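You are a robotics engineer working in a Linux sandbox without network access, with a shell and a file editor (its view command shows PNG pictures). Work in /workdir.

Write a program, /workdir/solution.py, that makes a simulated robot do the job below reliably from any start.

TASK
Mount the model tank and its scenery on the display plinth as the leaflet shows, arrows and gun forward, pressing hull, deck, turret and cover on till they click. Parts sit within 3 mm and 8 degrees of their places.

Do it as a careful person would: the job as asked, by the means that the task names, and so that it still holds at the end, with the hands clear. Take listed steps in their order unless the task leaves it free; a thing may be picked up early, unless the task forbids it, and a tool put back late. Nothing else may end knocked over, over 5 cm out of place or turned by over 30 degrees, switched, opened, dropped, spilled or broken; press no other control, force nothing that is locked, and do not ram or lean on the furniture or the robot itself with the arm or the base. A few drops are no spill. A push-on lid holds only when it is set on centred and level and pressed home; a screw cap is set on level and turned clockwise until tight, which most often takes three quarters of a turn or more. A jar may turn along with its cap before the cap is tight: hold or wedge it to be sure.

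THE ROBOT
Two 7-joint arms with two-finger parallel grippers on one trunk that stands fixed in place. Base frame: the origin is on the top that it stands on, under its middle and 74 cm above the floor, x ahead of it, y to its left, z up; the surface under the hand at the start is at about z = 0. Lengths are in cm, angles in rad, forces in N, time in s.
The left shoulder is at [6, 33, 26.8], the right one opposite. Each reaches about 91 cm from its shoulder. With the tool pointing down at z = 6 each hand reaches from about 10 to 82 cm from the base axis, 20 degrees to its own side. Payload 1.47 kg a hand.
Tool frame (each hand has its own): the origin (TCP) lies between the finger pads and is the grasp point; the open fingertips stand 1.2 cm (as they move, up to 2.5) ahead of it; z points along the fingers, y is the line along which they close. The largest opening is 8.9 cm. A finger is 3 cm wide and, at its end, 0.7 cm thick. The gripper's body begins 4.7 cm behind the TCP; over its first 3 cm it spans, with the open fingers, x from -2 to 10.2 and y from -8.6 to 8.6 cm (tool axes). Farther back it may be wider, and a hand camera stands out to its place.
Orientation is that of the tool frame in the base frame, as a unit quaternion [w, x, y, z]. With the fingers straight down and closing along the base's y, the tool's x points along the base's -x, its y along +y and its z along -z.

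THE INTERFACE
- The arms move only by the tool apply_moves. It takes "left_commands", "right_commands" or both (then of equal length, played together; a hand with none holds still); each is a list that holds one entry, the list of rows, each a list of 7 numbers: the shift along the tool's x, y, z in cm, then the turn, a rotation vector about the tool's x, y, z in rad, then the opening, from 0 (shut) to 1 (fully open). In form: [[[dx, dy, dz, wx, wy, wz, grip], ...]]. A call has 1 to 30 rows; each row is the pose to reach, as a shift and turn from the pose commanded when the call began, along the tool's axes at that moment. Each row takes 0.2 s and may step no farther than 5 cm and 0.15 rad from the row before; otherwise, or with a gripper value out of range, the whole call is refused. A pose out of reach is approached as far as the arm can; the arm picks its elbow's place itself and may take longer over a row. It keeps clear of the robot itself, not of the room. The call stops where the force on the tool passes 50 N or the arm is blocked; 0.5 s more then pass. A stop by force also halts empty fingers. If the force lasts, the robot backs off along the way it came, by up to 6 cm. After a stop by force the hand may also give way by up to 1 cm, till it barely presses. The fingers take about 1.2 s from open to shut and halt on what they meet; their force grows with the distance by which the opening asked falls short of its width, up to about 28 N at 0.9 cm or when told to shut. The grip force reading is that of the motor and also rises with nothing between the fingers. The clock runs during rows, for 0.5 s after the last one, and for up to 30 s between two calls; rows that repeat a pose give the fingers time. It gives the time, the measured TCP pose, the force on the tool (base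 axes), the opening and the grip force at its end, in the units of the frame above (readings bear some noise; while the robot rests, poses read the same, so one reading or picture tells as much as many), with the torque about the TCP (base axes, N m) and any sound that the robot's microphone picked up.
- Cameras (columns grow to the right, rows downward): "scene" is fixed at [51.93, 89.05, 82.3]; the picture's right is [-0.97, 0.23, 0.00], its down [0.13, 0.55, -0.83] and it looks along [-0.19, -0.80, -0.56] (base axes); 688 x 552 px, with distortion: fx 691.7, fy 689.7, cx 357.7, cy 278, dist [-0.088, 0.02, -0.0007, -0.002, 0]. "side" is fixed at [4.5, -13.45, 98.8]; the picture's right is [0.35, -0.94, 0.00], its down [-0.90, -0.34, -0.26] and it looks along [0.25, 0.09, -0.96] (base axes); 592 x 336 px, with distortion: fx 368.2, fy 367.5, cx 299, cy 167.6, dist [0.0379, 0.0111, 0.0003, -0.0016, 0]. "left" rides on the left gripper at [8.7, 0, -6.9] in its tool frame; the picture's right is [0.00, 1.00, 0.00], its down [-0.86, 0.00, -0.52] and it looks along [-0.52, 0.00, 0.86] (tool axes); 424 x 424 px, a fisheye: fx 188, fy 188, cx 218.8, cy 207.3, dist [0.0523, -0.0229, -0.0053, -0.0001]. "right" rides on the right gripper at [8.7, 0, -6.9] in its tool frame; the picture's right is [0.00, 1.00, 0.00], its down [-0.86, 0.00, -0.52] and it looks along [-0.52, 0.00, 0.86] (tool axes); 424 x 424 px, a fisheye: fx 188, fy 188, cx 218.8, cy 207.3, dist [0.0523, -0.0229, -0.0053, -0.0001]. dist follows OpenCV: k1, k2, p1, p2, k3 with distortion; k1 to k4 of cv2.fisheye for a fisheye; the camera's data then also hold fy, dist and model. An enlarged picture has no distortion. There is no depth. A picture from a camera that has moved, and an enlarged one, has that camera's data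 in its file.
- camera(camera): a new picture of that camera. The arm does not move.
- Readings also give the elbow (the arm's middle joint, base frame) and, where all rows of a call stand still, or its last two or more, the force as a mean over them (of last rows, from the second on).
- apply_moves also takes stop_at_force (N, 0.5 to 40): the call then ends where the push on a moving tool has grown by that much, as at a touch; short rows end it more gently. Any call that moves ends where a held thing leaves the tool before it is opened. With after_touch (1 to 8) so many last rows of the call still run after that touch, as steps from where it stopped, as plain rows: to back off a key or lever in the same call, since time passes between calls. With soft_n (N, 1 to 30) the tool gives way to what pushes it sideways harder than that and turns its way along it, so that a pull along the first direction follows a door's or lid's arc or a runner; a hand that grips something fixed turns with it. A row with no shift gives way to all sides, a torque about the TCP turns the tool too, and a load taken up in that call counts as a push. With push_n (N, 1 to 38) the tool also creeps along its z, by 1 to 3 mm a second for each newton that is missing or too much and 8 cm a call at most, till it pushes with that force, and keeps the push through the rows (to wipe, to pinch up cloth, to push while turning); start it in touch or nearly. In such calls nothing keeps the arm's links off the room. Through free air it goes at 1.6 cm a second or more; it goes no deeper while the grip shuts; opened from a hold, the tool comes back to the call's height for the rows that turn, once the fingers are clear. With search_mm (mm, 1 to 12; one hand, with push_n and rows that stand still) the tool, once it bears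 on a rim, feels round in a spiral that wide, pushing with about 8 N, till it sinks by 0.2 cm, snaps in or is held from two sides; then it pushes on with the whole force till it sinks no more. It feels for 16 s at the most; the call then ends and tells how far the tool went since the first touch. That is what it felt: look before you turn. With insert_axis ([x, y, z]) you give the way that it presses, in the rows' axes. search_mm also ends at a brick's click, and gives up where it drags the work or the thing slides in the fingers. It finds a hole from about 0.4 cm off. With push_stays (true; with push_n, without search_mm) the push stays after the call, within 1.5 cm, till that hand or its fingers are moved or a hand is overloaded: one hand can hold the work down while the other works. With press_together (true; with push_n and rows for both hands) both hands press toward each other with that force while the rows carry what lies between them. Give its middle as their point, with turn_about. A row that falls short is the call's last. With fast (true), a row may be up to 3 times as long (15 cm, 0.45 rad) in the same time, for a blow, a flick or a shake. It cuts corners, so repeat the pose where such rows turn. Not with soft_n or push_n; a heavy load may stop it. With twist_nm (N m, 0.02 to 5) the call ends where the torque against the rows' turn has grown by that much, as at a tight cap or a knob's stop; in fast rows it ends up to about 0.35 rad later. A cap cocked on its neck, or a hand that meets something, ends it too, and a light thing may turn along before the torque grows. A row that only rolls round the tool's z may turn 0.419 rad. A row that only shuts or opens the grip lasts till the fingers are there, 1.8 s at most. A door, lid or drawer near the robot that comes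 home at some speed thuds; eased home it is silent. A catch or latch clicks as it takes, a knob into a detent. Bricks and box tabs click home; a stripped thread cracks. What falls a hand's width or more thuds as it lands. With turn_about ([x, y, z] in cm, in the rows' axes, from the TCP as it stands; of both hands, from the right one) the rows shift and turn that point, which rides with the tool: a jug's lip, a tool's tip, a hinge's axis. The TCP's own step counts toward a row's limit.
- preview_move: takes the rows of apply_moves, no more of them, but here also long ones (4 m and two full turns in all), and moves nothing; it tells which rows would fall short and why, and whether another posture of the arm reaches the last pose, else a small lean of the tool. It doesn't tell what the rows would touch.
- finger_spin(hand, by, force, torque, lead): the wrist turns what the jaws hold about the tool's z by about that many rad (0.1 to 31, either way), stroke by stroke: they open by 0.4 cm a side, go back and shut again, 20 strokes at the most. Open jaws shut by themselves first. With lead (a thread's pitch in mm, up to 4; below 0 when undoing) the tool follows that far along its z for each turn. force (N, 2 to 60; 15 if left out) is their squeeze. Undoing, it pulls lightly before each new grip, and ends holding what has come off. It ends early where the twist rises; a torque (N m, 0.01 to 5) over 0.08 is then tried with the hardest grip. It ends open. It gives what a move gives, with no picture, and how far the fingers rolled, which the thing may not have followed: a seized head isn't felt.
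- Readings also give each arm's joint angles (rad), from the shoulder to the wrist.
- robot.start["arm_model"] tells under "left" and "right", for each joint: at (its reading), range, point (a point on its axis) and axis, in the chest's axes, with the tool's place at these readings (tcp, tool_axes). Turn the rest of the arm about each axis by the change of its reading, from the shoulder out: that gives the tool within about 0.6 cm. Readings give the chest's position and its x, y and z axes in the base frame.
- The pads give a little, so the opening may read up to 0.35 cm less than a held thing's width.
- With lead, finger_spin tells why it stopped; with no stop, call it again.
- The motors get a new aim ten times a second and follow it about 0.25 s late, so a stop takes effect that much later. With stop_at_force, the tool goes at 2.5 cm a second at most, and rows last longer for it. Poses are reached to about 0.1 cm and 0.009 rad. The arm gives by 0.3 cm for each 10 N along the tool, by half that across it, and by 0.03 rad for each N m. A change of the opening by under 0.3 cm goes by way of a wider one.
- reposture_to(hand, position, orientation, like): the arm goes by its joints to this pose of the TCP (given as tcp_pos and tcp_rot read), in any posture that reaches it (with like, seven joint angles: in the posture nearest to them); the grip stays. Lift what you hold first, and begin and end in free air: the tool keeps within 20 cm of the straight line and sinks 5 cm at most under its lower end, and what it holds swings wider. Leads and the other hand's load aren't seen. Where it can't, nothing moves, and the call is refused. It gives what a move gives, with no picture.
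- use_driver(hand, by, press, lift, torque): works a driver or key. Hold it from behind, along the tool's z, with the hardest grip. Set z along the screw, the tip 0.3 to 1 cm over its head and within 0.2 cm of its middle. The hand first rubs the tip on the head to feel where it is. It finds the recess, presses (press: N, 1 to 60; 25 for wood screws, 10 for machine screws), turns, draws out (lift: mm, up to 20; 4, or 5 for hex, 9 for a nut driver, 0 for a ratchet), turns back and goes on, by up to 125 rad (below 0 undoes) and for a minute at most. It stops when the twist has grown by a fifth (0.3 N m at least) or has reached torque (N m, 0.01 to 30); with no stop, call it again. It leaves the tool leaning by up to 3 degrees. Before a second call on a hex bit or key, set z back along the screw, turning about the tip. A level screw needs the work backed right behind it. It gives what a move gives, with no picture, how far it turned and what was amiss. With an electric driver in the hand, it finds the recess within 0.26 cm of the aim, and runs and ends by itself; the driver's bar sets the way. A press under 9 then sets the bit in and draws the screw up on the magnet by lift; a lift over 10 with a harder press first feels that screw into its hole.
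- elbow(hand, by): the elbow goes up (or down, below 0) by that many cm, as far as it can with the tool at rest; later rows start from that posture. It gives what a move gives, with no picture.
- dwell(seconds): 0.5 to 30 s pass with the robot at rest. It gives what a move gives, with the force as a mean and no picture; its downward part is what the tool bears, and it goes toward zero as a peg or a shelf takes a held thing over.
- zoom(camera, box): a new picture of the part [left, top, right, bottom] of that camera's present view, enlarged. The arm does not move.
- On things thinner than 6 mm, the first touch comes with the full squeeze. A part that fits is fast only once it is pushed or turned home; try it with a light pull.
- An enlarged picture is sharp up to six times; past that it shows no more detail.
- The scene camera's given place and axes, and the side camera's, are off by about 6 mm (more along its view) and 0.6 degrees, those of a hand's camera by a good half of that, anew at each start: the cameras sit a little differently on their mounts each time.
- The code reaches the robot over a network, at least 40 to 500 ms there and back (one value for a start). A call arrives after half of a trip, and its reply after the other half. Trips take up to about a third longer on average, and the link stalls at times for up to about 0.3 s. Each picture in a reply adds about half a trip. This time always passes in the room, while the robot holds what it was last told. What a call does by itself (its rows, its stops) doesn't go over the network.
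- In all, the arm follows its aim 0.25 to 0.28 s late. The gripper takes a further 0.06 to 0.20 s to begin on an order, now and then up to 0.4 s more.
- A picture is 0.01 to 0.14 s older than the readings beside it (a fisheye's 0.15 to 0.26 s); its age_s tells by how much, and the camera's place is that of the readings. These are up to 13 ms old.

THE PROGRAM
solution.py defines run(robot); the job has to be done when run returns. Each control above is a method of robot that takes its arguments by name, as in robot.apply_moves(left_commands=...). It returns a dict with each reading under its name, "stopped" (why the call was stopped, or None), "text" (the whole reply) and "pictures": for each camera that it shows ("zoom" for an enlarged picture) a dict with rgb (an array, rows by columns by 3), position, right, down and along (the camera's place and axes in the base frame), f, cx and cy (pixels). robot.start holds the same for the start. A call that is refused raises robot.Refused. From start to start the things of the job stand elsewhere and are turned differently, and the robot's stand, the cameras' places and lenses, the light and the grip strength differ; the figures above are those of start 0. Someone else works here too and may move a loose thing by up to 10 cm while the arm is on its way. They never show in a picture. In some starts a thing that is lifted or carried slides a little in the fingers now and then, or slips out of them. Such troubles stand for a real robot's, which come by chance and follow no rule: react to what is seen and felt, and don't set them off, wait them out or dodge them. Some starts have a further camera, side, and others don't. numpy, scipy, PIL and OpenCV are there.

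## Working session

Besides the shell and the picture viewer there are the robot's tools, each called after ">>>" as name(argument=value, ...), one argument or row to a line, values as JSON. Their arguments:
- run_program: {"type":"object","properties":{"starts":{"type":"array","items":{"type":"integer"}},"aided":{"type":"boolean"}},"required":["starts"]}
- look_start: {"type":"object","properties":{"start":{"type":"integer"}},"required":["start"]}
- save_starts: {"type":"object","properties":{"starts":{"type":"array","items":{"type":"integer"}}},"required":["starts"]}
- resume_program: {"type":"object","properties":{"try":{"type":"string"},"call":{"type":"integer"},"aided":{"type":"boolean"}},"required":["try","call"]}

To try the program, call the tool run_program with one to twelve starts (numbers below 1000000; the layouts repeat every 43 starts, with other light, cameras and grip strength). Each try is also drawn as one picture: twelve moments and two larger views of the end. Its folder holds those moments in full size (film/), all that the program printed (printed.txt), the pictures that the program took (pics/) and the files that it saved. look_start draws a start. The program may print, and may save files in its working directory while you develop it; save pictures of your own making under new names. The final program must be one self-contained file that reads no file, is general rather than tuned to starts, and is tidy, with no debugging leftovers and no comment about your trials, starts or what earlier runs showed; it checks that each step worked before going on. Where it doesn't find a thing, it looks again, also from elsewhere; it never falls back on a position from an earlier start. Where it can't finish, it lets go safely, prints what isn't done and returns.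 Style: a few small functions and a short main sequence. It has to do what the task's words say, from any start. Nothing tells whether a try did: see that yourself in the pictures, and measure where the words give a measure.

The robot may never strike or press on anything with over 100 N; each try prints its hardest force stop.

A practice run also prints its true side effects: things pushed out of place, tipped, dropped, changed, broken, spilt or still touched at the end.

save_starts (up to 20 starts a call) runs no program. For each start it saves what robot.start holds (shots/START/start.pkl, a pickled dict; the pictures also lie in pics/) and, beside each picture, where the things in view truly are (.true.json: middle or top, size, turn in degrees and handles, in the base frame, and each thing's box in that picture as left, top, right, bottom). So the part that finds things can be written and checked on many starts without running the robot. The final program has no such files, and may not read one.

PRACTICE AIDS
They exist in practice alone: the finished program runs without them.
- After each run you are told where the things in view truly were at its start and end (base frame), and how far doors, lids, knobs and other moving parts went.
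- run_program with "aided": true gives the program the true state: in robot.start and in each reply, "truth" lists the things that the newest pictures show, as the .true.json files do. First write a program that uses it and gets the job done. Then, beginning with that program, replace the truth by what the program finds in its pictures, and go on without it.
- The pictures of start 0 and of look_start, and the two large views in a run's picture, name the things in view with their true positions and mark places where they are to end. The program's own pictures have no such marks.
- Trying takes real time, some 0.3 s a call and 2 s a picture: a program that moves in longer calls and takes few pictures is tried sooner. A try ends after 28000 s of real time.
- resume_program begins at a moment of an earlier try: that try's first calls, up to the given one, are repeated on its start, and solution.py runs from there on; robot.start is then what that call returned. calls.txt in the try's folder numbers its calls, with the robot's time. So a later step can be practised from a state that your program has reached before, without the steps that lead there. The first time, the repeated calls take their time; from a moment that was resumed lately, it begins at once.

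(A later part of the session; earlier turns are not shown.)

```bash
cd /workdir; ls; ls dev; ls runs; wc -l dev/*.py solution.py; cat dev/common.py; cat dev/motion.py
```

```text
dev
pics
runs
shots
solution.py
start0
a.txt
am.py
b.txt
ba.py
ba1.py
ba2.py
ba3.py
cal.pkl
common.py
lay1.png
lay2.png
m.png
m_deck.png
m_drums.png
m_hull.png
m_plate.png
m_tree.png
m_turret.png
m_wall.png
motion.py
o1.py
o2.py
par0.pkl
par8.pkl
s2.py
s3.py
sk.py
survey.py
t.png
t2.png
tile.py
002_start1
005_start0
006_start0
007_start8
008_start8
009_start8
010_start8
011_start8
012_start8
013_start8
014_start8
015_start8
016_start8
017_start8
018_start8
019_start8
020_start8
021_start8
022_start8
    1 dev/am.py
   95 dev/ba.py
   30 dev/ba1.py
   40 dev/ba2.py
   23 dev/ba3.py
    9 dev/common.py
   66 dev/motion.py
    6 dev/o1.py
    9 dev/o2.py
   14 dev/s2.py
   25 dev/s3.py
   17 dev/sk.py
   29 dev/survey.py
   14 dev/tile.py
   77 solution.py
  455 total
import json, pickle, glob, numpy as np
def truth(s):
    t={}
    for f in glob.glob(f'/workdir/shots/{s}/pics/*.true.json'):
        for th in json.load(open(f))['things']:
            t[th['name']]=th
    return t
def start(s):
    return pickle.load(open(f'/workdir/shots/{s}/start.pkl','rb'))
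import numpy as np, cv2, pickle, time
from scipy.spatial.transform import Rotation as Rot
def rot(q): return Rot.from_quat([q[1],q[2],q[3],q[0]])
def quat(R): x,y,z,w=R.as_quat(); return [float(w),float(x),float(y),float(z)]
def down(yaw): return Rot.from_euler('z',yaw)*rot([0,0,1,0])
def fk(m,q):
    R=np.eye(3); t=np.array([0,0,26.8]); P=[];A=[]
    for p,a,d in zip(m['point'],m['axis'],np.array(q)-m['at']):
        P.append(R@p+t); A.append(R@a)
        r=cv2.Rodrigues(np.array(a,float)*d)[0]
        t=t+R@(p-r@p); R=R@r
    return R@m['tcp']+t, R@np.array(m['tool_axes']).T, np.array(P), np.array(A)
def ik(m,p,R,q,w=np.ones(7)):
    q=np.array(q,float); lo,hi=np.array(m['range']).T
    for i in range(100):
        t,r,P,A=fk(m,q)
        e=np.r_[(p-t)/30,cv2.Rodrigues(R.as_matrix()@r.T)[0].ravel()]
        if np.linalg.norm(e)<1e-4: return q
        J=np.vstack([np.cross(A,t-P).T/30,A.T])*w
        d=w*(J.T@np.linalg.solve(J@J.T+1e-4*np.eye(6),e))
        q=q+d/max(1,np.abs(d).max()/0.4)
        q[6]=(q[6]+np.pi)%(2*np.pi)-np.pi
        q[:6]=np.clip(q[:6],lo[:6]+.03,hi[:6]-.03)
    return None
def project(pic,X):
    d=(np.atleast_2d(X)-pic['position'])@np.array([pic['right'],pic['down'],pic['along']]).T
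    x=d[:,:2]/d[:,2:]
    if pic.get('model')=='fisheye':
        r=np.hypot(d[:,0],d[:,1])+1e-9; th=np.arctan2(r,d[:,2]); k=pic['dist']
        x=d[:,:2]*(th*(1+k[0]*th**2+k[1]*th**4+k[2]*th**6+k[3]*th**8)/r)[:,None]
    elif pic.get('model')=='radial':
        r2=(x**2).sum(1,keepdims=True); k=pic['dist']; x=x*(1+k[0]*r2+k[1]*r2**2)
    return x*[pic['f'],pic.get('fy',pic['f'])]+[pic['cx'],pic['cy']]
class Arm:
    def __init__(s,robot,side):
        s.r=robot; s.side=side; s.g=1.0; s.m=robot.start['arm_model'][side]; s.take(robot.start)
        s.pic=pic=robot.start['pictures'][side]
        s.mp=s.R.inv().apply(pic['position']-s.p); s.ma=s.R.inv().apply([pic['right'],pic['down'],pic['along']])
    def take(s,o):
        s.last=o; s.p=np.array(o[s.side+'_tcp_pos']); s.R=rot(o[s.side+'_tcp_rot']); s.q=np.array(o[s.side+'_joint angles']); return o
    def rows(s,p,R,step=4.5,hold=0):
        p=s.p if p is None else np.array(p,float); R=s.R if R is None else R
        d=s.R.inv().apply(p-s.p); w=(s.R.inv()*R).as_rotvec()
        n=int(max(1,np.ceil(np.linalg.norm(d)/step),np.ceil(np.linalg.norm(w)/0.14)))
        return {s.side+'_commands':[[[float(x) for x in [*(d*min(1,i/n)),*(w*min(1,i/n)),s.g]] for i in range(1,n+1+hold)]]}
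    def go(s,p=None,R=None,g=None,step=4.5,hold=0,**kw):
        if g is not None: s.g=g
        return s.take(s.r.apply_moves(**s.rows(p,R,step,hold),**kw))
    def jump(s,p,R):
        sg=1 if s.side=='right' else -1
        az=np.arctan2(p[1]+33*sg,p[0]-6)
        q=ik(s.m,np.array(p,float),R,[sg*az,-.3,0,2,0,1.2,0],np.array([1,1,.1,1,.1,1,3]))
        print('ik',None if q is None else q.round(2))
        kw={} if q is None else dict(like=[float(x) for x in np.clip(q,-3.0,3.13)])
        o=s.take(s.r.reposture_to(hand=s.side,position=[float(x) for x in p],orientation=quat(R),**kw))
        print('got',s.q,o['time_s'],s.p-p,o['stopped']); return o
    def view(s):
        a=s.R.apply(s.ma)
        return dict(s.pic,position=s.p+s.R.apply(s.mp),right=a[0],down=a[1],along=a[2])
    def zoom(s,pts,pad=4):
        uv=project(s.view(),pts); c=(uv.min(0)+uv.max(0))/2; h=(uv.max(0)-uv.min(0)).max()/2+pad
        o=s.r.zoom(camera=s.side,box=[int(x) for x in np.clip([*(c-h),*(c+h)],0,423)])
        return dict(o['pictures']['zoom'],tcp=s.p,quat=quat(s.R),q=s.q,hand=s.side,truth=o.get('truth'),width=s.last[s.side+'_width'])
def corners(th):
    R=Rot.from_euler('z',th['yaw'],degrees=True)
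    return R.apply(np.array([[i,j,k] for i in(-.5,.5) for j in (-.5,.5) for k in (-.5,.5)])*th['size'])+th['centre']
```

```bash
cd /workdir; cat dev/ba.py; cat dev/ba3.py; cat dev/tile.py
```

```text
import sys; sys.path.insert(0,'/workdir/dev')
from motion import *
from scipy.ndimage import map_coordinates, gaussian_filter1d
from scipy.optimize import least_squares
def box(x0,x1,y0,y1,z0,z1): return np.array([[x,y,z] for x in(x0,x1) for y in (y0,y1) for z in (z0,z1)],float)
def cbox(l,w,z0,z1,x=0,y=0): return box(x-l/2,x+l/2,y-w/2,y+w/2,z0,z1)
def ring(x,y,r,z,n=24): a=np.arange(n)*2*np.pi/n; return np.c_[x+r*np.cos(a),y+r*np.sin(a),np.full(n,z)]
def cyl(x,y,r,z0,z1,r1=None): return np.r_[ring(x,y,r,z0),ring(x,y,r if r1 is None else r1,z1)]
def feats(rgb):
    l=np.log(cv2.GaussianBlur(rgb.astype(np.float32),(0,0),0.7)+8)
    return np.dstack([l.mean(2),l[...,0]-l[...,1],(l[...,0]+l[...,1])/2-l[...,2]])
MOUNT=np.array([[0,1,0],[-.8557,0,-.5175],[-.5175,0,.8557]])
def corrected(pic,c):
    A=np.array([pic['right'],pic['down'],pic['along']])
    B=cv2.Rodrigues(np.array(c[3:6],float))[0].T@A
    return dict(pic,position=pic['position']+np.array(c[:3])@MOUNT.T@A,right=B[0],down=B[1],along=B[2],f=pic['f']*(1+(c[6] if len(c)>6 else 0)))
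def samples(pic,pieces,occ=(),gap=4):
    H,W=pic['rgb'].shape[:2]
    uv=[project(pic,p).astype(np.float32) for p in list(pieces)+list(occ)]
    hull=[cv2.convexHull(u,returnPoints=False).ravel() for u in uv]
    out=[]; base=0
    for k,p in enumerate(pieces):
        h=hull[k]
        for i,j in zip(h,np.roll(h,-1)):
            d=uv[k][j]-uv[k][i]; L=np.hypot(*d)
            if L<1: continue
            n=np.array([d[1],-d[0]])/L; m=int(min(400,max(1,L/gap)))
            for t in (np.arange(m)+.5)/m:
                q=uv[k][i]+t*d
                if not(6<q[0]<W-6 and 6<q[1]<H-6): continue
                qq=q+1.5*n
                if any(cv2.pointPolygonTest(uv[o][hull[o]],(float(qq[0]),float(qq[1])),False)>0 for o in range(len(uv)) if o!=k): continue
                out.append((base+i,base+j,t,*q,*n))
        base+=len(p)
    return np.array(out).reshape(-1,7)
def measure(F,S,rng):
    s=np.arange(-rng-3,rng+3.1,.5)
    P=S[:,None,3:5]+s[None,:,None]*S[:,None,5:7]
    if F.ndim==2:
        v=map_coordinates(F,[P[...,1],P[...,0]],order=1,mode='nearest'); g=-gaussian_filter1d(v,2,axis=1,order=1)
    else:
        g=np.sqrt(sum(gaussian_filter1d(map_coordinates(F[...,c],[P[...,1],P[...,0]],order=1,mode='nearest'),2,axis=1,order=1)**2 for c in range(F.shape[2])))
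    k=np.clip((g*np.exp(-.5*(s/rng)**2)*(np.abs(s)<=rng)).argmax(1),1,len(s)-2); r=np.arange(len(k))
    a,b,c=g[r,k-1],g[r,k],g[r,k+1]
    off=s[k]+.5*np.clip(.5*(a-c)/np.minimum(a-2*b+c,-1e-9),-1,1)
    return S[:,3:5]+off[:,None]*S[:,5:7],(b>a)&(b>c)&(b>0.25*np.median(b))
def solve(par,free,build,rngs=(12,8,5,3,3),prior={},show=None,cols=4,verbose=True):
    """build(par)-> list of (pic, F, pieces, occluders)"""
    for rng in rngs:
        obs=[]
        for pic,F,pieces,occ in build(par):
            S=samples(pic,pieces,occ)
            if len(S): T,ok=measure(F,S,rng); obs.append((S[ok],T[ok]))
            else: obs.append((S,np.zeros((0,2))))
        def res(x,split=False):
            p=dict(par,**dict(zip(free,x))); r=[]
            for (pic,F,pieces,occ),(S,T) in zip(build(p),obs):
                V=np.vstack(pieces); X=V[S[:,0].astype(int)]*(1-S[:,2:3])+V[S[:,1].astype(int)]*S[:,2:3]
                r.append(((project(pic,X)-T)*S[:,5:7]).sum(1) if len(S) else np.zeros(0))
            if split: return r
            return np.concatenate(r+[[ (p[k]-m)/s for k,(m,s) in prior.items()],(x-x0)*3])
        x0=np.array([par[k] for k in free],float)
        o=least_squares(res,x0,loss='cauchy',f_scale=max(.7,rng/4),max_nfev=15,x_scale='jac')
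        par=dict(par,**dict(zip(free,o.x)))
    r=res(o.x,True)
    if verbose:
        print('median |res| px',np.median(np.abs(np.concatenate(r))).round(3),[round(float(np.median(np.abs(x))),2) for x in r if len(x)])
        print({k:round(float(par[k]),4) for k in free})
    if show:
        ims={}
        for (pic,F,pieces,occ),(S,T) in zip(build(par),obs):
            im=ims.setdefault(id(pic['rgb']),cv2.resize(np.clip(pic['rgb'][...,::-1]*1.3,0,255).astype(np.uint8),None,fx=2,fy=2))
            for q in samples(pic,pieces,occ)[:,3:5]: cv2.circle(im,(int(q[0]*2+1),int(q[1]*2+1)),1,(255,0,255),-1)
        ims=list(ims.values())
        while len(ims)%cols: ims.append(ims[0]*0)
        im=np.vstack([np.hstack(ims[i:i+cols]) for i in range(0,len(ims),cols)])
        sc=min(1,1900/im.shape[1]); cv2.imwrite(show,cv2.resize(im,None,fx=sc,fy=sc,interpolation=cv2.INTER_AREA))
    return par
def place(pieces,x,y,yaw,z=0,rx=0,ry=0):
    R=Rot.from_euler('z',yaw).as_matrix()@Rot.from_rotvec([rx,ry,0]).as_matrix()
    return [p@R.T+[x,y,z] for p in pieces]
CAM=['c0','c1','c2','c3','c4','c5']
def ortho(pic,pose,o,u,v,w,h,s=150,gain=1.4,grid=True):
    """picture on the plane o + a*u + b*v in the part's frame; a in w=(a0,a1), b in h"""
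    a,b=np.meshgrid(np.arange(w[0],w[1],1/s),np.arange(h[1],h[0],-1/s))
    X=np.array(o)+a.reshape(-1,1)*np.array(u)+b.reshape(-1,1)*np.array(v)
    uv=project(pic,place([X],*pose)[0]).reshape(*a.shape,2).astype(np.float32)
    im=np.clip(cv2.remap(pic['rgb'][...,::-1].astype(np.float32),uv,None,cv2.INTER_CUBIC)*gain,0,255).astype(np.uint8)
    if grid:
        for t in np.arange(np.ceil(w[0]*2)/2,w[1],.5):
            for r in np.arange(np.ceil(h[0]*2)/2,h[1],.5):
                cv2.drawMarker(im,(int(round((t-w[0])*s)),int(round((h[1]-r)*s))),(255,255,0),cv2.MARKER_CROSS,7 if t%1==0 and r%1==0 else 3)
            if t%1==0: cv2.putText(im,'%g'%t,(int((t-w[0])*s)-6,12),0,.45,(0,255,255))
        for r in np.arange(np.ceil(h[0]),h[1]): cv2.putText(im,'%g'%r,(2,int((h[1]-r)*s)+4),0,.45,(0,255,255))
    return im
from ba import *
import sys
K=float(sys.argv[1])
raw0=pickle.load(open('/workdir/runs/006_start0/close0.pkl','rb'))
def lin(p,w): return np.log(K+cv2.GaussianBlur(p['rgb'].astype(np.float32),(0,0),.7))@np.array(w,np.float32)
def mir(v): v=np.array(v,float); return np.r_[v,v*[1,-1,1]]
M={'display plinth':(lambda p:[cbox(19.3,5.3,p['pz']-.8,p['pz'])],(.5,.5,-1)),
'miniature brick wall':(lambda p:[cbox(p['wL'],p['wW'],0,p['wh0']),cbox(p['l1'],p['wt'],.4,p['h1']),cbox(p['l1']-p['dl'],p['wt'],.4,p['h1']+p['dh']),cbox(p['l1']-2*p['dl'],p['wt'],.4,p['h1']+2*p['dh']),cbox(p['l1']-3*p['dl'],p['wt'],.4,p['h1']+3*p['dh'])],(1,-.7,-.7)),
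'name plate':(lambda p:[cbox(p['nL'],p['nW'],0,.4),cbox(p['nl'],p['nt'],.4,p['nh'])],(.5,.5,-1.2)),
'miniature oil drums':(lambda p:[cbox(p['dL'],p['dW'],0,.4),cyl(p['a'],0,p['r'],.4,p['dh1']),cyl(-p['a'],0,p['r'],.4,p['dh1'])],(-1,-.3,1))}
par=dict(pz=1.85,wL=3.6,wW=1,wh0=.4,l1=3.5,wt=.75,h1=1.6,dl=.47,dh=.23,nL=4.6,nW=.8,nl=4.6,nt=.5,nh=1.9,dL=2,dW=1.6,a=.46,r=.44,dh1=1.8,**{k:0 for k in CAM})
shape=[k for k in par if k not in CAM]
pics=[p for p in raw0 if p['name'] in M]; poses=[]
for p in pics:
    p['F']=lin(p,M[p['name']][1]); n=p['name'][-4:]; th=p['th']
    if n+'x' not in par: par.update({n+'x':th['centre'][0]-.05,n+'y':th['centre'][1],n+'a':np.radians(th['yaw'])}); poses+=[n+'x',n+'y',n+'a']
def build(p):
    P={n:place(m[0](p),p[n[-4:]+'x'],p[n[-4:]+'y'],p[n[-4:]+'a']) for n,m in M.items()}
    return [(corrected(pic,[p[k] for k in CAM]),pic['F'],P[pic['name']],()) for pic in pics]
PR={k:(0,.003) for k in CAM[3:]}
par=solve(par,poses+CAM,build,(20,14,8),prior=PR)
par=solve(par,poses+CAM+shape,build,(6,4,3),prior=PR,show='m.png',cols=7)
pickle.dump(par,open('par0.pkl','wb'))
import sys,cv2,numpy as np
# usage: tile.py out cols scale rot180 files...
out,cols,sc,r=sys.argv[1],int(sys.argv[2]),float(sys.argv[3]),int(sys.argv[4])
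ims=[]
for f in sys.argv[5:]:
    im=cv2.imread(f)
    if r: im=im[::-1,::-1].copy()
    im=cv2.resize(im,None,fx=sc,fy=sc,interpolation=cv2.INTER_CUBIC if sc>1 else cv2.INTER_AREA)
    cv2.putText(im,'/'.join(f.split('/')[-3:]).replace('pics/','')[-30:],(3,12),0,0.42,(0,255,255),1)
    ims.append(im)
h=max(i.shape[0] for i in ims); w=max(i.shape[1] for i in ims)
ims=[cv2.copyMakeBorder(i,0,h-i.shape[0],0,w-i.shape[1],0) for i in ims]
while len(ims)%cols: ims.append(np.zeros_like(ims[0]))
cv2.imwrite(out,np.vstack([np.hstack(ims[i:i+cols]) for i in range(0,len(ims),cols)]))
```

```bash
cd /workdir; cat solution.py; ls runs/009_start8 runs/009_start8/pics | head -80; cat runs/009_start8/calls.txt | head -30; cat dev/s3.py; python3 dev/s3.py
```

```text
import numpy as np, cv2, pickle, time
from scipy.spatial.transform import Rotation as Rot
def rot(q): return Rot.from_quat([q[1],q[2],q[3],q[0]])
def quat(R): x,y,z,w=R.as_quat(); return [float(w),float(x),float(y),float(z)]
def down(yaw): return Rot.from_euler('z',yaw)*rot([0,0,1,0])
def fk(m,q):
    R=np.eye(3); t=np.array([0,0,26.8]); P=[];A=[]
    for p,a,d in zip(m['point'],m['axis'],np.array(q)-m['at']):
        P.append(R@p+t); A.append(R@a)
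        r=cv2.Rodrigues(np.array(a,float)*d)[0]
        t=t+R@(p-r@p); R=R@r
    return R@m['tcp']+t, R@np.array(m['tool_axes']).T, np.array(P), np.array(A)
def ik(m,p,R,q,w=np.ones(7)):
    q=np.array(q,float); lo,hi=np.array(m['range']).T
    for i in range(100):
        t,r,P,A=fk(m,q)
        e=np.r_[(p-t)/30,cv2.Rodrigues(R.as_matrix()@r.T)[0].ravel()]
        if np.linalg.norm(e)<1e-4: return q
        J=np.vstack([np.cross(A,t-P).T/30,A.T])*w
        d=w*(J.T@np.linalg.solve(J@J.T+1e-4*np.eye(6),e))
        q=q+d/max(1,np.abs(d).max()/0.4)
        q[6]=(q[6]+np.pi)%(2*np.pi)-np.pi
        q[:6]=np.clip(q[:6],lo[:6]+.03,hi[:6]-.03)
    return None
def project(pic,X):
    d=(np.atleast_2d(X)-pic['position'])@np.array([pic['right'],pic['down'],pic['along']]).T
    x=d[:,:2]/d[:,2:]
    if pic.get('model')=='fisheye':
        r=np.hypot(d[:,0],d[:,1])+1e-9; th=np.arctan2(r,d[:,2]); k=pic['dist']
        x=d[:,:2]*(th*(1+k[0]*th**2+k[1]*th**4+k[2]*th**6+k[3]*th**8)/r)[:,None]
    elif pic.get('model')=='radial':
        r2=(x**2).sum(1,keepdims=True); k=pic['dist']; x=x*(1+k[0]*r2+k[1]*r2**2)
    return x*[pic['f'],pic.get('fy',pic['f'])]+[pic['cx'],pic['cy']]
class Arm:
    def __init__(s,robot,side):
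        s.r=robot; s.side=side; s.g=1.0; s.m=robot.start['arm_model'][side]; s.take(robot.start)
        s.pic=pic=robot.start['pictures'][side]
        s.mp=s.R.inv().apply(pic['position']-s.p); s.ma=s.R.inv().apply([pic['right'],pic['down'],pic['along']])
    def take(s,o):
        s.last=o; s.p=np.array(o[s.side+'_tcp_pos']); s.R=rot(o[s.side+'_tcp_rot']); s.q=np.array(o[s.side+'_joint angles']); return o
    def rows(s,p,R,step=4.5,hold=0):
        p=s.p if p is None else np.array(p,float); R=s.R if R is None else R
        d=s.R.inv().apply(p-s.p); w=(s.R.inv()*R).as_rotvec()
        n=int(max(1,np.ceil(np.linalg.norm(d)/step),np.ceil(np.linalg.norm(w)/0.14)))
        return {s.side+'_commands':[[[float(x) for x in [*(d*min(1,i/n)),*(w*min(1,i/n)),s.g]] for i in range(1,n+1+hold)]]}
    def go(s,p=None,R=None,g=None,step=4.5,hold=0,**kw):
        if g is not None: s.g=g
        return s.take(s.r.apply_moves(**s.rows(p,R,step,hold),**kw))
    def jump(s,p,R):
        sg=1 if s.side=='right' else -1
        az=np.arctan2(p[1]+33*sg,p[0]-6)
        q=ik(s.m,np.array(p,float),R,[sg*az,-.3,0,2,0,1.2,0],np.array([1,1,.1,1,.1,1,3]))
        print('ik',None if q is None else q.round(2))
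        kw={} if q is None else dict(like=[float(x) for x in np.clip(q,-3.0,3.13)])
        o=s.take(s.r.reposture_to(hand=s.side,position=[float(x) for x in p],orientation=quat(R),**kw))
        print('got',s.q,o['time_s'],s.p-p,o['stopped']); return o
    def view(s):
        a=s.R.apply(s.ma)
        return dict(s.pic,position=s.p+s.R.apply(s.mp),right=a[0],down=a[1],along=a[2])
    def zoom(s,pts,pad=4):
        uv=project(s.view(),pts); c=(uv.min(0)+uv.max(0))/2; h=(uv.max(0)-uv.min(0)).max()/2+pad
        o=s.r.zoom(camera=s.side,box=[int(x) for x in np.clip([*(c-h),*(c+h)],0,423)])
        return dict(o['pictures']['zoom'],tcp=s.p,quat=quat(s.R),q=s.q,hand=s.side,truth=o.get('truth'),width=s.last[s.side+'_width'])
def corners(th):
    R=Rot.from_euler('z',th['yaw'],degrees=True)
    return R.apply(np.array([[i,j,k] for i in(-.5,.5) for j in (-.5,.5) for k in (-.5,.5)])*th['size'])+th['centre']
def run(robot):
    R=Arm(robot,'right'); print(R.q)
    for n in (4,5,6,7,8):
      for sg in (1,-1):
        rows=[[0,0,0,*map(float,Rot.from_rotvec([0,0,sg*i*1.0]).as_rotvec()),1] for i in range(1,n+1)]
        print(n,sg,robot.preview_move(right_commands=[rows])['text'][:110])
    for sg in (1,-1):
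        rows=[[0,0,0,*map(float,Rot.from_rotvec([0,0,sg*i*.14]).as_rotvec()),1] for i in range(1,31)]
        try: o=robot.apply_moves(right_commands=[rows]); print(o['right_joint angles'],o['stopped'],[k for k in o if 'short' in k])
        except robot.Refused as e: print(e)
    o=R.go([16,-33,8]); print(o['text'][-400:],o['stopped'],R.p); o=robot.apply_moves(right_commands=[[[0,0,-1,0,0,0,1]]]); print(o['right_tcp_pos'])
runs/009_start8:
asm.pkl
calls.txt
film
film.png
pics
printed.txt
solution.py

runs/009_start8/pics:
000_left.json
000_left.png
000_right.json
000_right.png
000_scene.json
000_scene.png
000_side.json
000_side.png
010_zoom.json
010_zoom.png
014_zoom.json
014_zoom.png
017_zoom.json
017_zoom.png
021_zoom.json
021_zoom.png
024_zoom.json
024_zoom.png
034_zoom.json
034_zoom.png
038_zoom.json
038_zoom.png
041_zoom.json
041_zoom.png
044_zoom.json
044_zoom.png
047_zoom.json
047_zoom.png
057_zoom.json
057_zoom.png
061_zoom.json
061_zoom.png
064_zoom.json
064_zoom.png
069_zoom.json
069_zoom.png
072_zoom.json
072_zoom.png
082_zoom.json
082_zoom.png
086_zoom.json
086_zoom.png
089_zoom.json
089_zoom.png
091_zoom.json
091_zoom.png
095_zoom.json
095_zoom.png
104_zoom.json
104_zoom.png
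108_zoom.json
108_zoom.png
111_zoom.json
111_zoom.png
121_zoom.json
121_zoom.png
124_zoom.json
124_zoom.png
133_zoom.json
133_zoom.png
137_zoom.json
137_zoom.png
140_zoom.json
140_zoom.png
150_zoom.json
150_zoom.png
153_zoom.json
153_zoom.png
162_zoom.json
162_zoom.png
1 3.7 s reposture_to
2 7.0 s reposture_to
3 8.8 s apply_moves
4 11.1 s apply_moves
5 11.9 s apply_moves
6 13.3 s apply_moves
7 15.5 s apply_moves
8 15.5 s zoom
9 17.4 s reposture_to
10 19.4 s apply_moves
11 19.4 s zoom
12 20.5 s apply_moves
13 21.2 s apply_moves
14 21.3 s zoom
15 24.4 s apply_moves
16 42.0 s apply_moves
17 42.0 s zoom
18 43.7 s apply_moves
19 44.4 s apply_moves
20 44.5 s zoom
21 45.7 s apply_moves
22 47.2 s reposture_to
23 48.4 s apply_moves
24 50.8 s apply_moves
25 51.5 s apply_moves
26 52.9 s apply_moves
27 54.8 s apply_moves
28 54.9 s zoom
29 56.4 s reposture_to
30 58.6 s apply_moves
import sys; sys.path.insert(0,'/workdir/dev')
from common import *
from motion import corners
N={'miniature brick wall':(0,-7.2,1.7),'name plate':(0,-6.9,-1.8),'miniature oil drums':(0,8,-1.3),'miniature fir tree':(0,8.1,1.3),'tracked lower hull':(0,.85,0),'model deck':(0,.85,0),'model turret':(3,.6,0),'clear display cover':(0,0,0)}
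def rr(p,yaw):
    o=[]
    for b in ([6,-33],[6,33]):
        d=p-b; o.append('%2.0f/%2.0f°'%(np.hypot(*d),abs((np.degrees(np.arctan2(d[1],d[0]))-yaw+90)%180-90)))
    return ' '.join(o),np.hypot(*(p-[6,-33]))
for s in range(43):
    T=truth(s); P=T['display plinth']; a=np.radians(P['yaw']); out=[]; lf=T.get('display case leaflet',dict(yaw=-90,centre=[99,0,0],size=[42,19.3])); gaps=[]
    la=np.radians(lf['yaw']); n=np.array([-np.sin(la),np.cos(la)])
    for k,(dx,x,y) in N.items():
        if k not in T: out.append(k+' unseen'); continue
        t=T[k]; b=np.radians(t['yaw']); p=np.array(t['centre'][:2])+dx*np.array([np.cos(b),np.sin(b)])
        tx,r=rr(p,t['yaw'])
        if r<18.5 or r>64: out.append(k.split()[-1]+' '+tx)
        q=np.array(P['centre'][:2])+[x*np.cos(a)-y*np.sin(a),x*np.sin(a)+y*np.cos(a)]
        tx,r=rr(q,P['yaw'])
        if (r<18.5 or r>64) and k.split()[-1] not in('deck','turret','cover'): out.append('>'+k.split()[-1]+' '+tx)
    for k in list(N)+['display plinth']:
        if k in T: 
            b=np.radians(T[k]['yaw']); d=np.array(T[k]['centre'][:2])+N.get(k,[0])[0]*np.array([np.cos(b),np.sin(b)])-lf['centre'][:2]; u=abs(d@[n[1],-n[0]])-21; v=-(d@n)-9.65
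            gaps.append((round(float(np.hypot(max(u,0),max(v,0))),1),k.split()[-1],round(u),round(v),int(T[k]['yaw']%180)))
    print(s,' | '.join(out),'  gap',sorted(gaps)[:2], 'foot %.0f'%(lf['centre'][0]-9.65))
0 hull 15/ 9° 52/ 2° | deck 17/74° 63/19°   gap [(6.3, 'tree', -19, 6, 88), (9.1, 'turret', -4, 9, 40)] foot 55
1    gap [(7.4, 'plate', 5, 5, 50), (9.8, 'wall', -4, 10, 120)] foot 53
2 wall 13/38° 54/64°   gap [(5.1, 'tree', -20, 5, 50), (12.5, 'plate', -21, 12, 53)] foot 55
3 >wall 18/15° 50/43° | >plate 18/ 4° 52/46° | hull 15/63° 64/25°   gap [(4.1, 'turret', -12, 4, 92), (11.7, 'wall', 9, 7, 9)] foot 49
4 hull 16/39° 58/73° | cover 65/50° 39/24°   gap [(8.6, 'turret', -18, 9, 91), (12.8, 'cover', 5, 12, 5)] foot 55
5 hull 16/78° 60/ 1°   gap [(6.8, 'drums', 0, 7, 47), (7.7, 'tree', -12, 8, 124)] foot 54
6    gap [(10.3, 'drums', 6, 8, 86), (15.8, 'hull', -15, 16, 173)] foot 54
7 >wall 69/63° 19/43° | >plate 65/62° 17/33° | hull 17/71° 53/27°   gap [(5.2, 'wall', -18, 5, 13), (7.9, 'turret', -3, 8, 124)] foot 54
8    gap [(4.4, 'drums', -6, 4, 111), (10.1, 'wall', 4, 9, 65)] foot 55
9    gap [(9.0, 'deck', -21, 9, 166), (9.0, 'turret', -5, 9, 84)] foot 55
10    gap [(6.9, 'hull', 7, -2, 173), (10.8, 'drums', -17, 11, 126)] foot 53
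11    gap [(6.8, 'turret', 1, 7, 108), (7.4, 'deck', -13, 7, 54)] foot 53
12 hull 17/75° 80/75°   gap [(5.3, 'wall', -19, 5, 6), (10.6, 'deck', -16, 11, 158)] foot 54
13 hull  9/75° 57/74°   gap [(5.7, 'plate', -18, 6, 27), (8.4, 'wall', 5, 7, 80)] foot 49
14    gap [(4.8, 'tree', -18, 5, 179), (5.6, 'plate', 0, 6, 2)] foot 55
15 >drums 15/51° 69/58° | >tree 17/57° 72/59° | hull 15/83° 80/65°   gap [(48.3, 'tree', 21, 44, 162), (54.7, 'drums', 23, 49, 21)] foot 89
16    gap [(7.9, 'turret', 5, 6, 109), (10.7, 'plate', -17, 11, 116)] foot 53
17 turret 16/90° 79/54°   gap [(6.3, 'drums', -18, 6, 105), (7.9, 'deck', 4, 7, 37)] foot 55
18 hull 15/25° 65/63°   gap [(8.4, 'tree', -9, 8, 142), (11.2, 'wall', -17, 11, 88)] foot 54
19 >wall 15/19° 71/84° | >plate 16/30° 74/84°   gap [(44.7, 'tree', 19, 41, 24), (46.6, 'plate', 0, 47, 129)] foot 89
20 hull 16/29° 55/21°   gap [(3.7, 'drums', -7, 4, 58), (5.9, 'turret', 5, 3, 168)] foot 53
21 >wall 14/78° 73/21° | >plate 17/81° 74/24° | >hull 16/71° 66/25°   gap [(5.1, 'drums', 0, 5, 25), (11.0, 'tree', -7, 11, 115)] foot 54
22 tree 66/59° 45/11° | hull 14/47° 60/26°   gap [(8.0, 'tree', 4, 7, 171), (8.9, 'turret', 2, 9, 119)] foot 55
23    gap [(8.5, 'wall', -18, 9, 144), (12.0, 'tree', -12, 12, 31)] foot 54
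24 >drums 17/80° 66/16° | hull 17/38° 51/65° | deck 13/34° 55/ 2°   gap [(4.8, 'turret', 5, -1, 35), (7.2, 'plate', -20, 7, 121)] foot 44
25 >wall 17/77° 50/85° | >plate 13/72° 53/86° | hull 16/68° 74/58°   gap [(5.8, 'plate', -17, 6, 36), (10.0, 'deck', -12, 10, 142)] foot 54
26 plate 12/18° 55/10°   gap [(7.8, 'turret', -8, 8, 71), (14.5, 'tree', -9, 14, 138)] foot 53
27    gap [(45.1, 'tree', -6, 45, 28), (55.2, 'wall', 30, 46, 69)] foot 89
28 hull 15/87° 66/11°   gap [(7.7, 'turret', -7, 8, 66), (8.1, 'tree', -16, 8, 111)] foot 54
29 tree 16/65° 56/ 8°   gap [(8.3, 'drums', -15, 8, 146), (11.4, 'plate', 7, 9, 117)] foot 55
30 >drums 10/26° 57/ 8° | >tree 12/38° 58/11° | >hull 18/20° 50/11° | deck 10/86° 69/17°   gap [(3.0, 'drums', -13, 3, 138), (7.6, 'plate', -5, 8, 31)] foot 50
31 hull 15/ 1° 66/82°   gap [(4.3, 'drums', -15, 4, 123), (7.3, 'tree', -8, 7, 155)] foot 53
32 deck 15/22° 53/51°   gap [(5.1, 'turret', 5, 1, 146), (7.7, 'plate', -11, 8, 128)] foot 55
33 plate 12/26° 59/33°   gap [(7.3, 'turret', 5, 5, 80), (11.2, 'wall', -7, 11, 29)] foot 50
34 tree 65/81° 44/10° | hull 15/78° 66/ 7°   gap [(8.8, 'tree', 3, 8, 150), (11.0, 'wall', 0, 11, 48)] foot 55
35 >plate 16/65° 54/16° | >drums 17/61° 69/13° | hull 17/23° 80/10° | >hull 16/86° 61/13°   gap [(5.0, 'tree', -11, 5, 129), (8.1, 'plate', 0, 8, 100)] foot 54
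36 hull 15/85° 66/ 2°   gap [(10.4, 'turret', -18, 10, 106), (14.2, 'plate', -18, 14, 26)] foot 55
37 hull 18/38° 52/ 7°   gap [(5.8, 'deck', -14, 6, 86), (11.1, 'tree', -16, 11, 2)] foot 51
38 deck 17/79° 64/13°   gap [(9.7, 'cover', -11, 10, 92), (12.5, 'drums', -14, 13, 43)] foot 54
39    gap [(6.8, 'turret', -19, 7, 176), (8.0, 'deck', -2, 8, 75)] foot 49
40    gap [(9.2, 'hull', -9, 9, 74), (15.6, 'cover', -5, 16, 150)] foot 54
41 drums 14/65° 52/48°   gap [(5.9, 'wall', -9, 6, 109), (12.4, 'hull', -12, 12, 132)] foot 48
42 wall 15/61° 71/ 3°   gap [(47.6, 'cover', 3, 47, 86), (53.7, 'plate', 36, 40, 142)] foot 89
```

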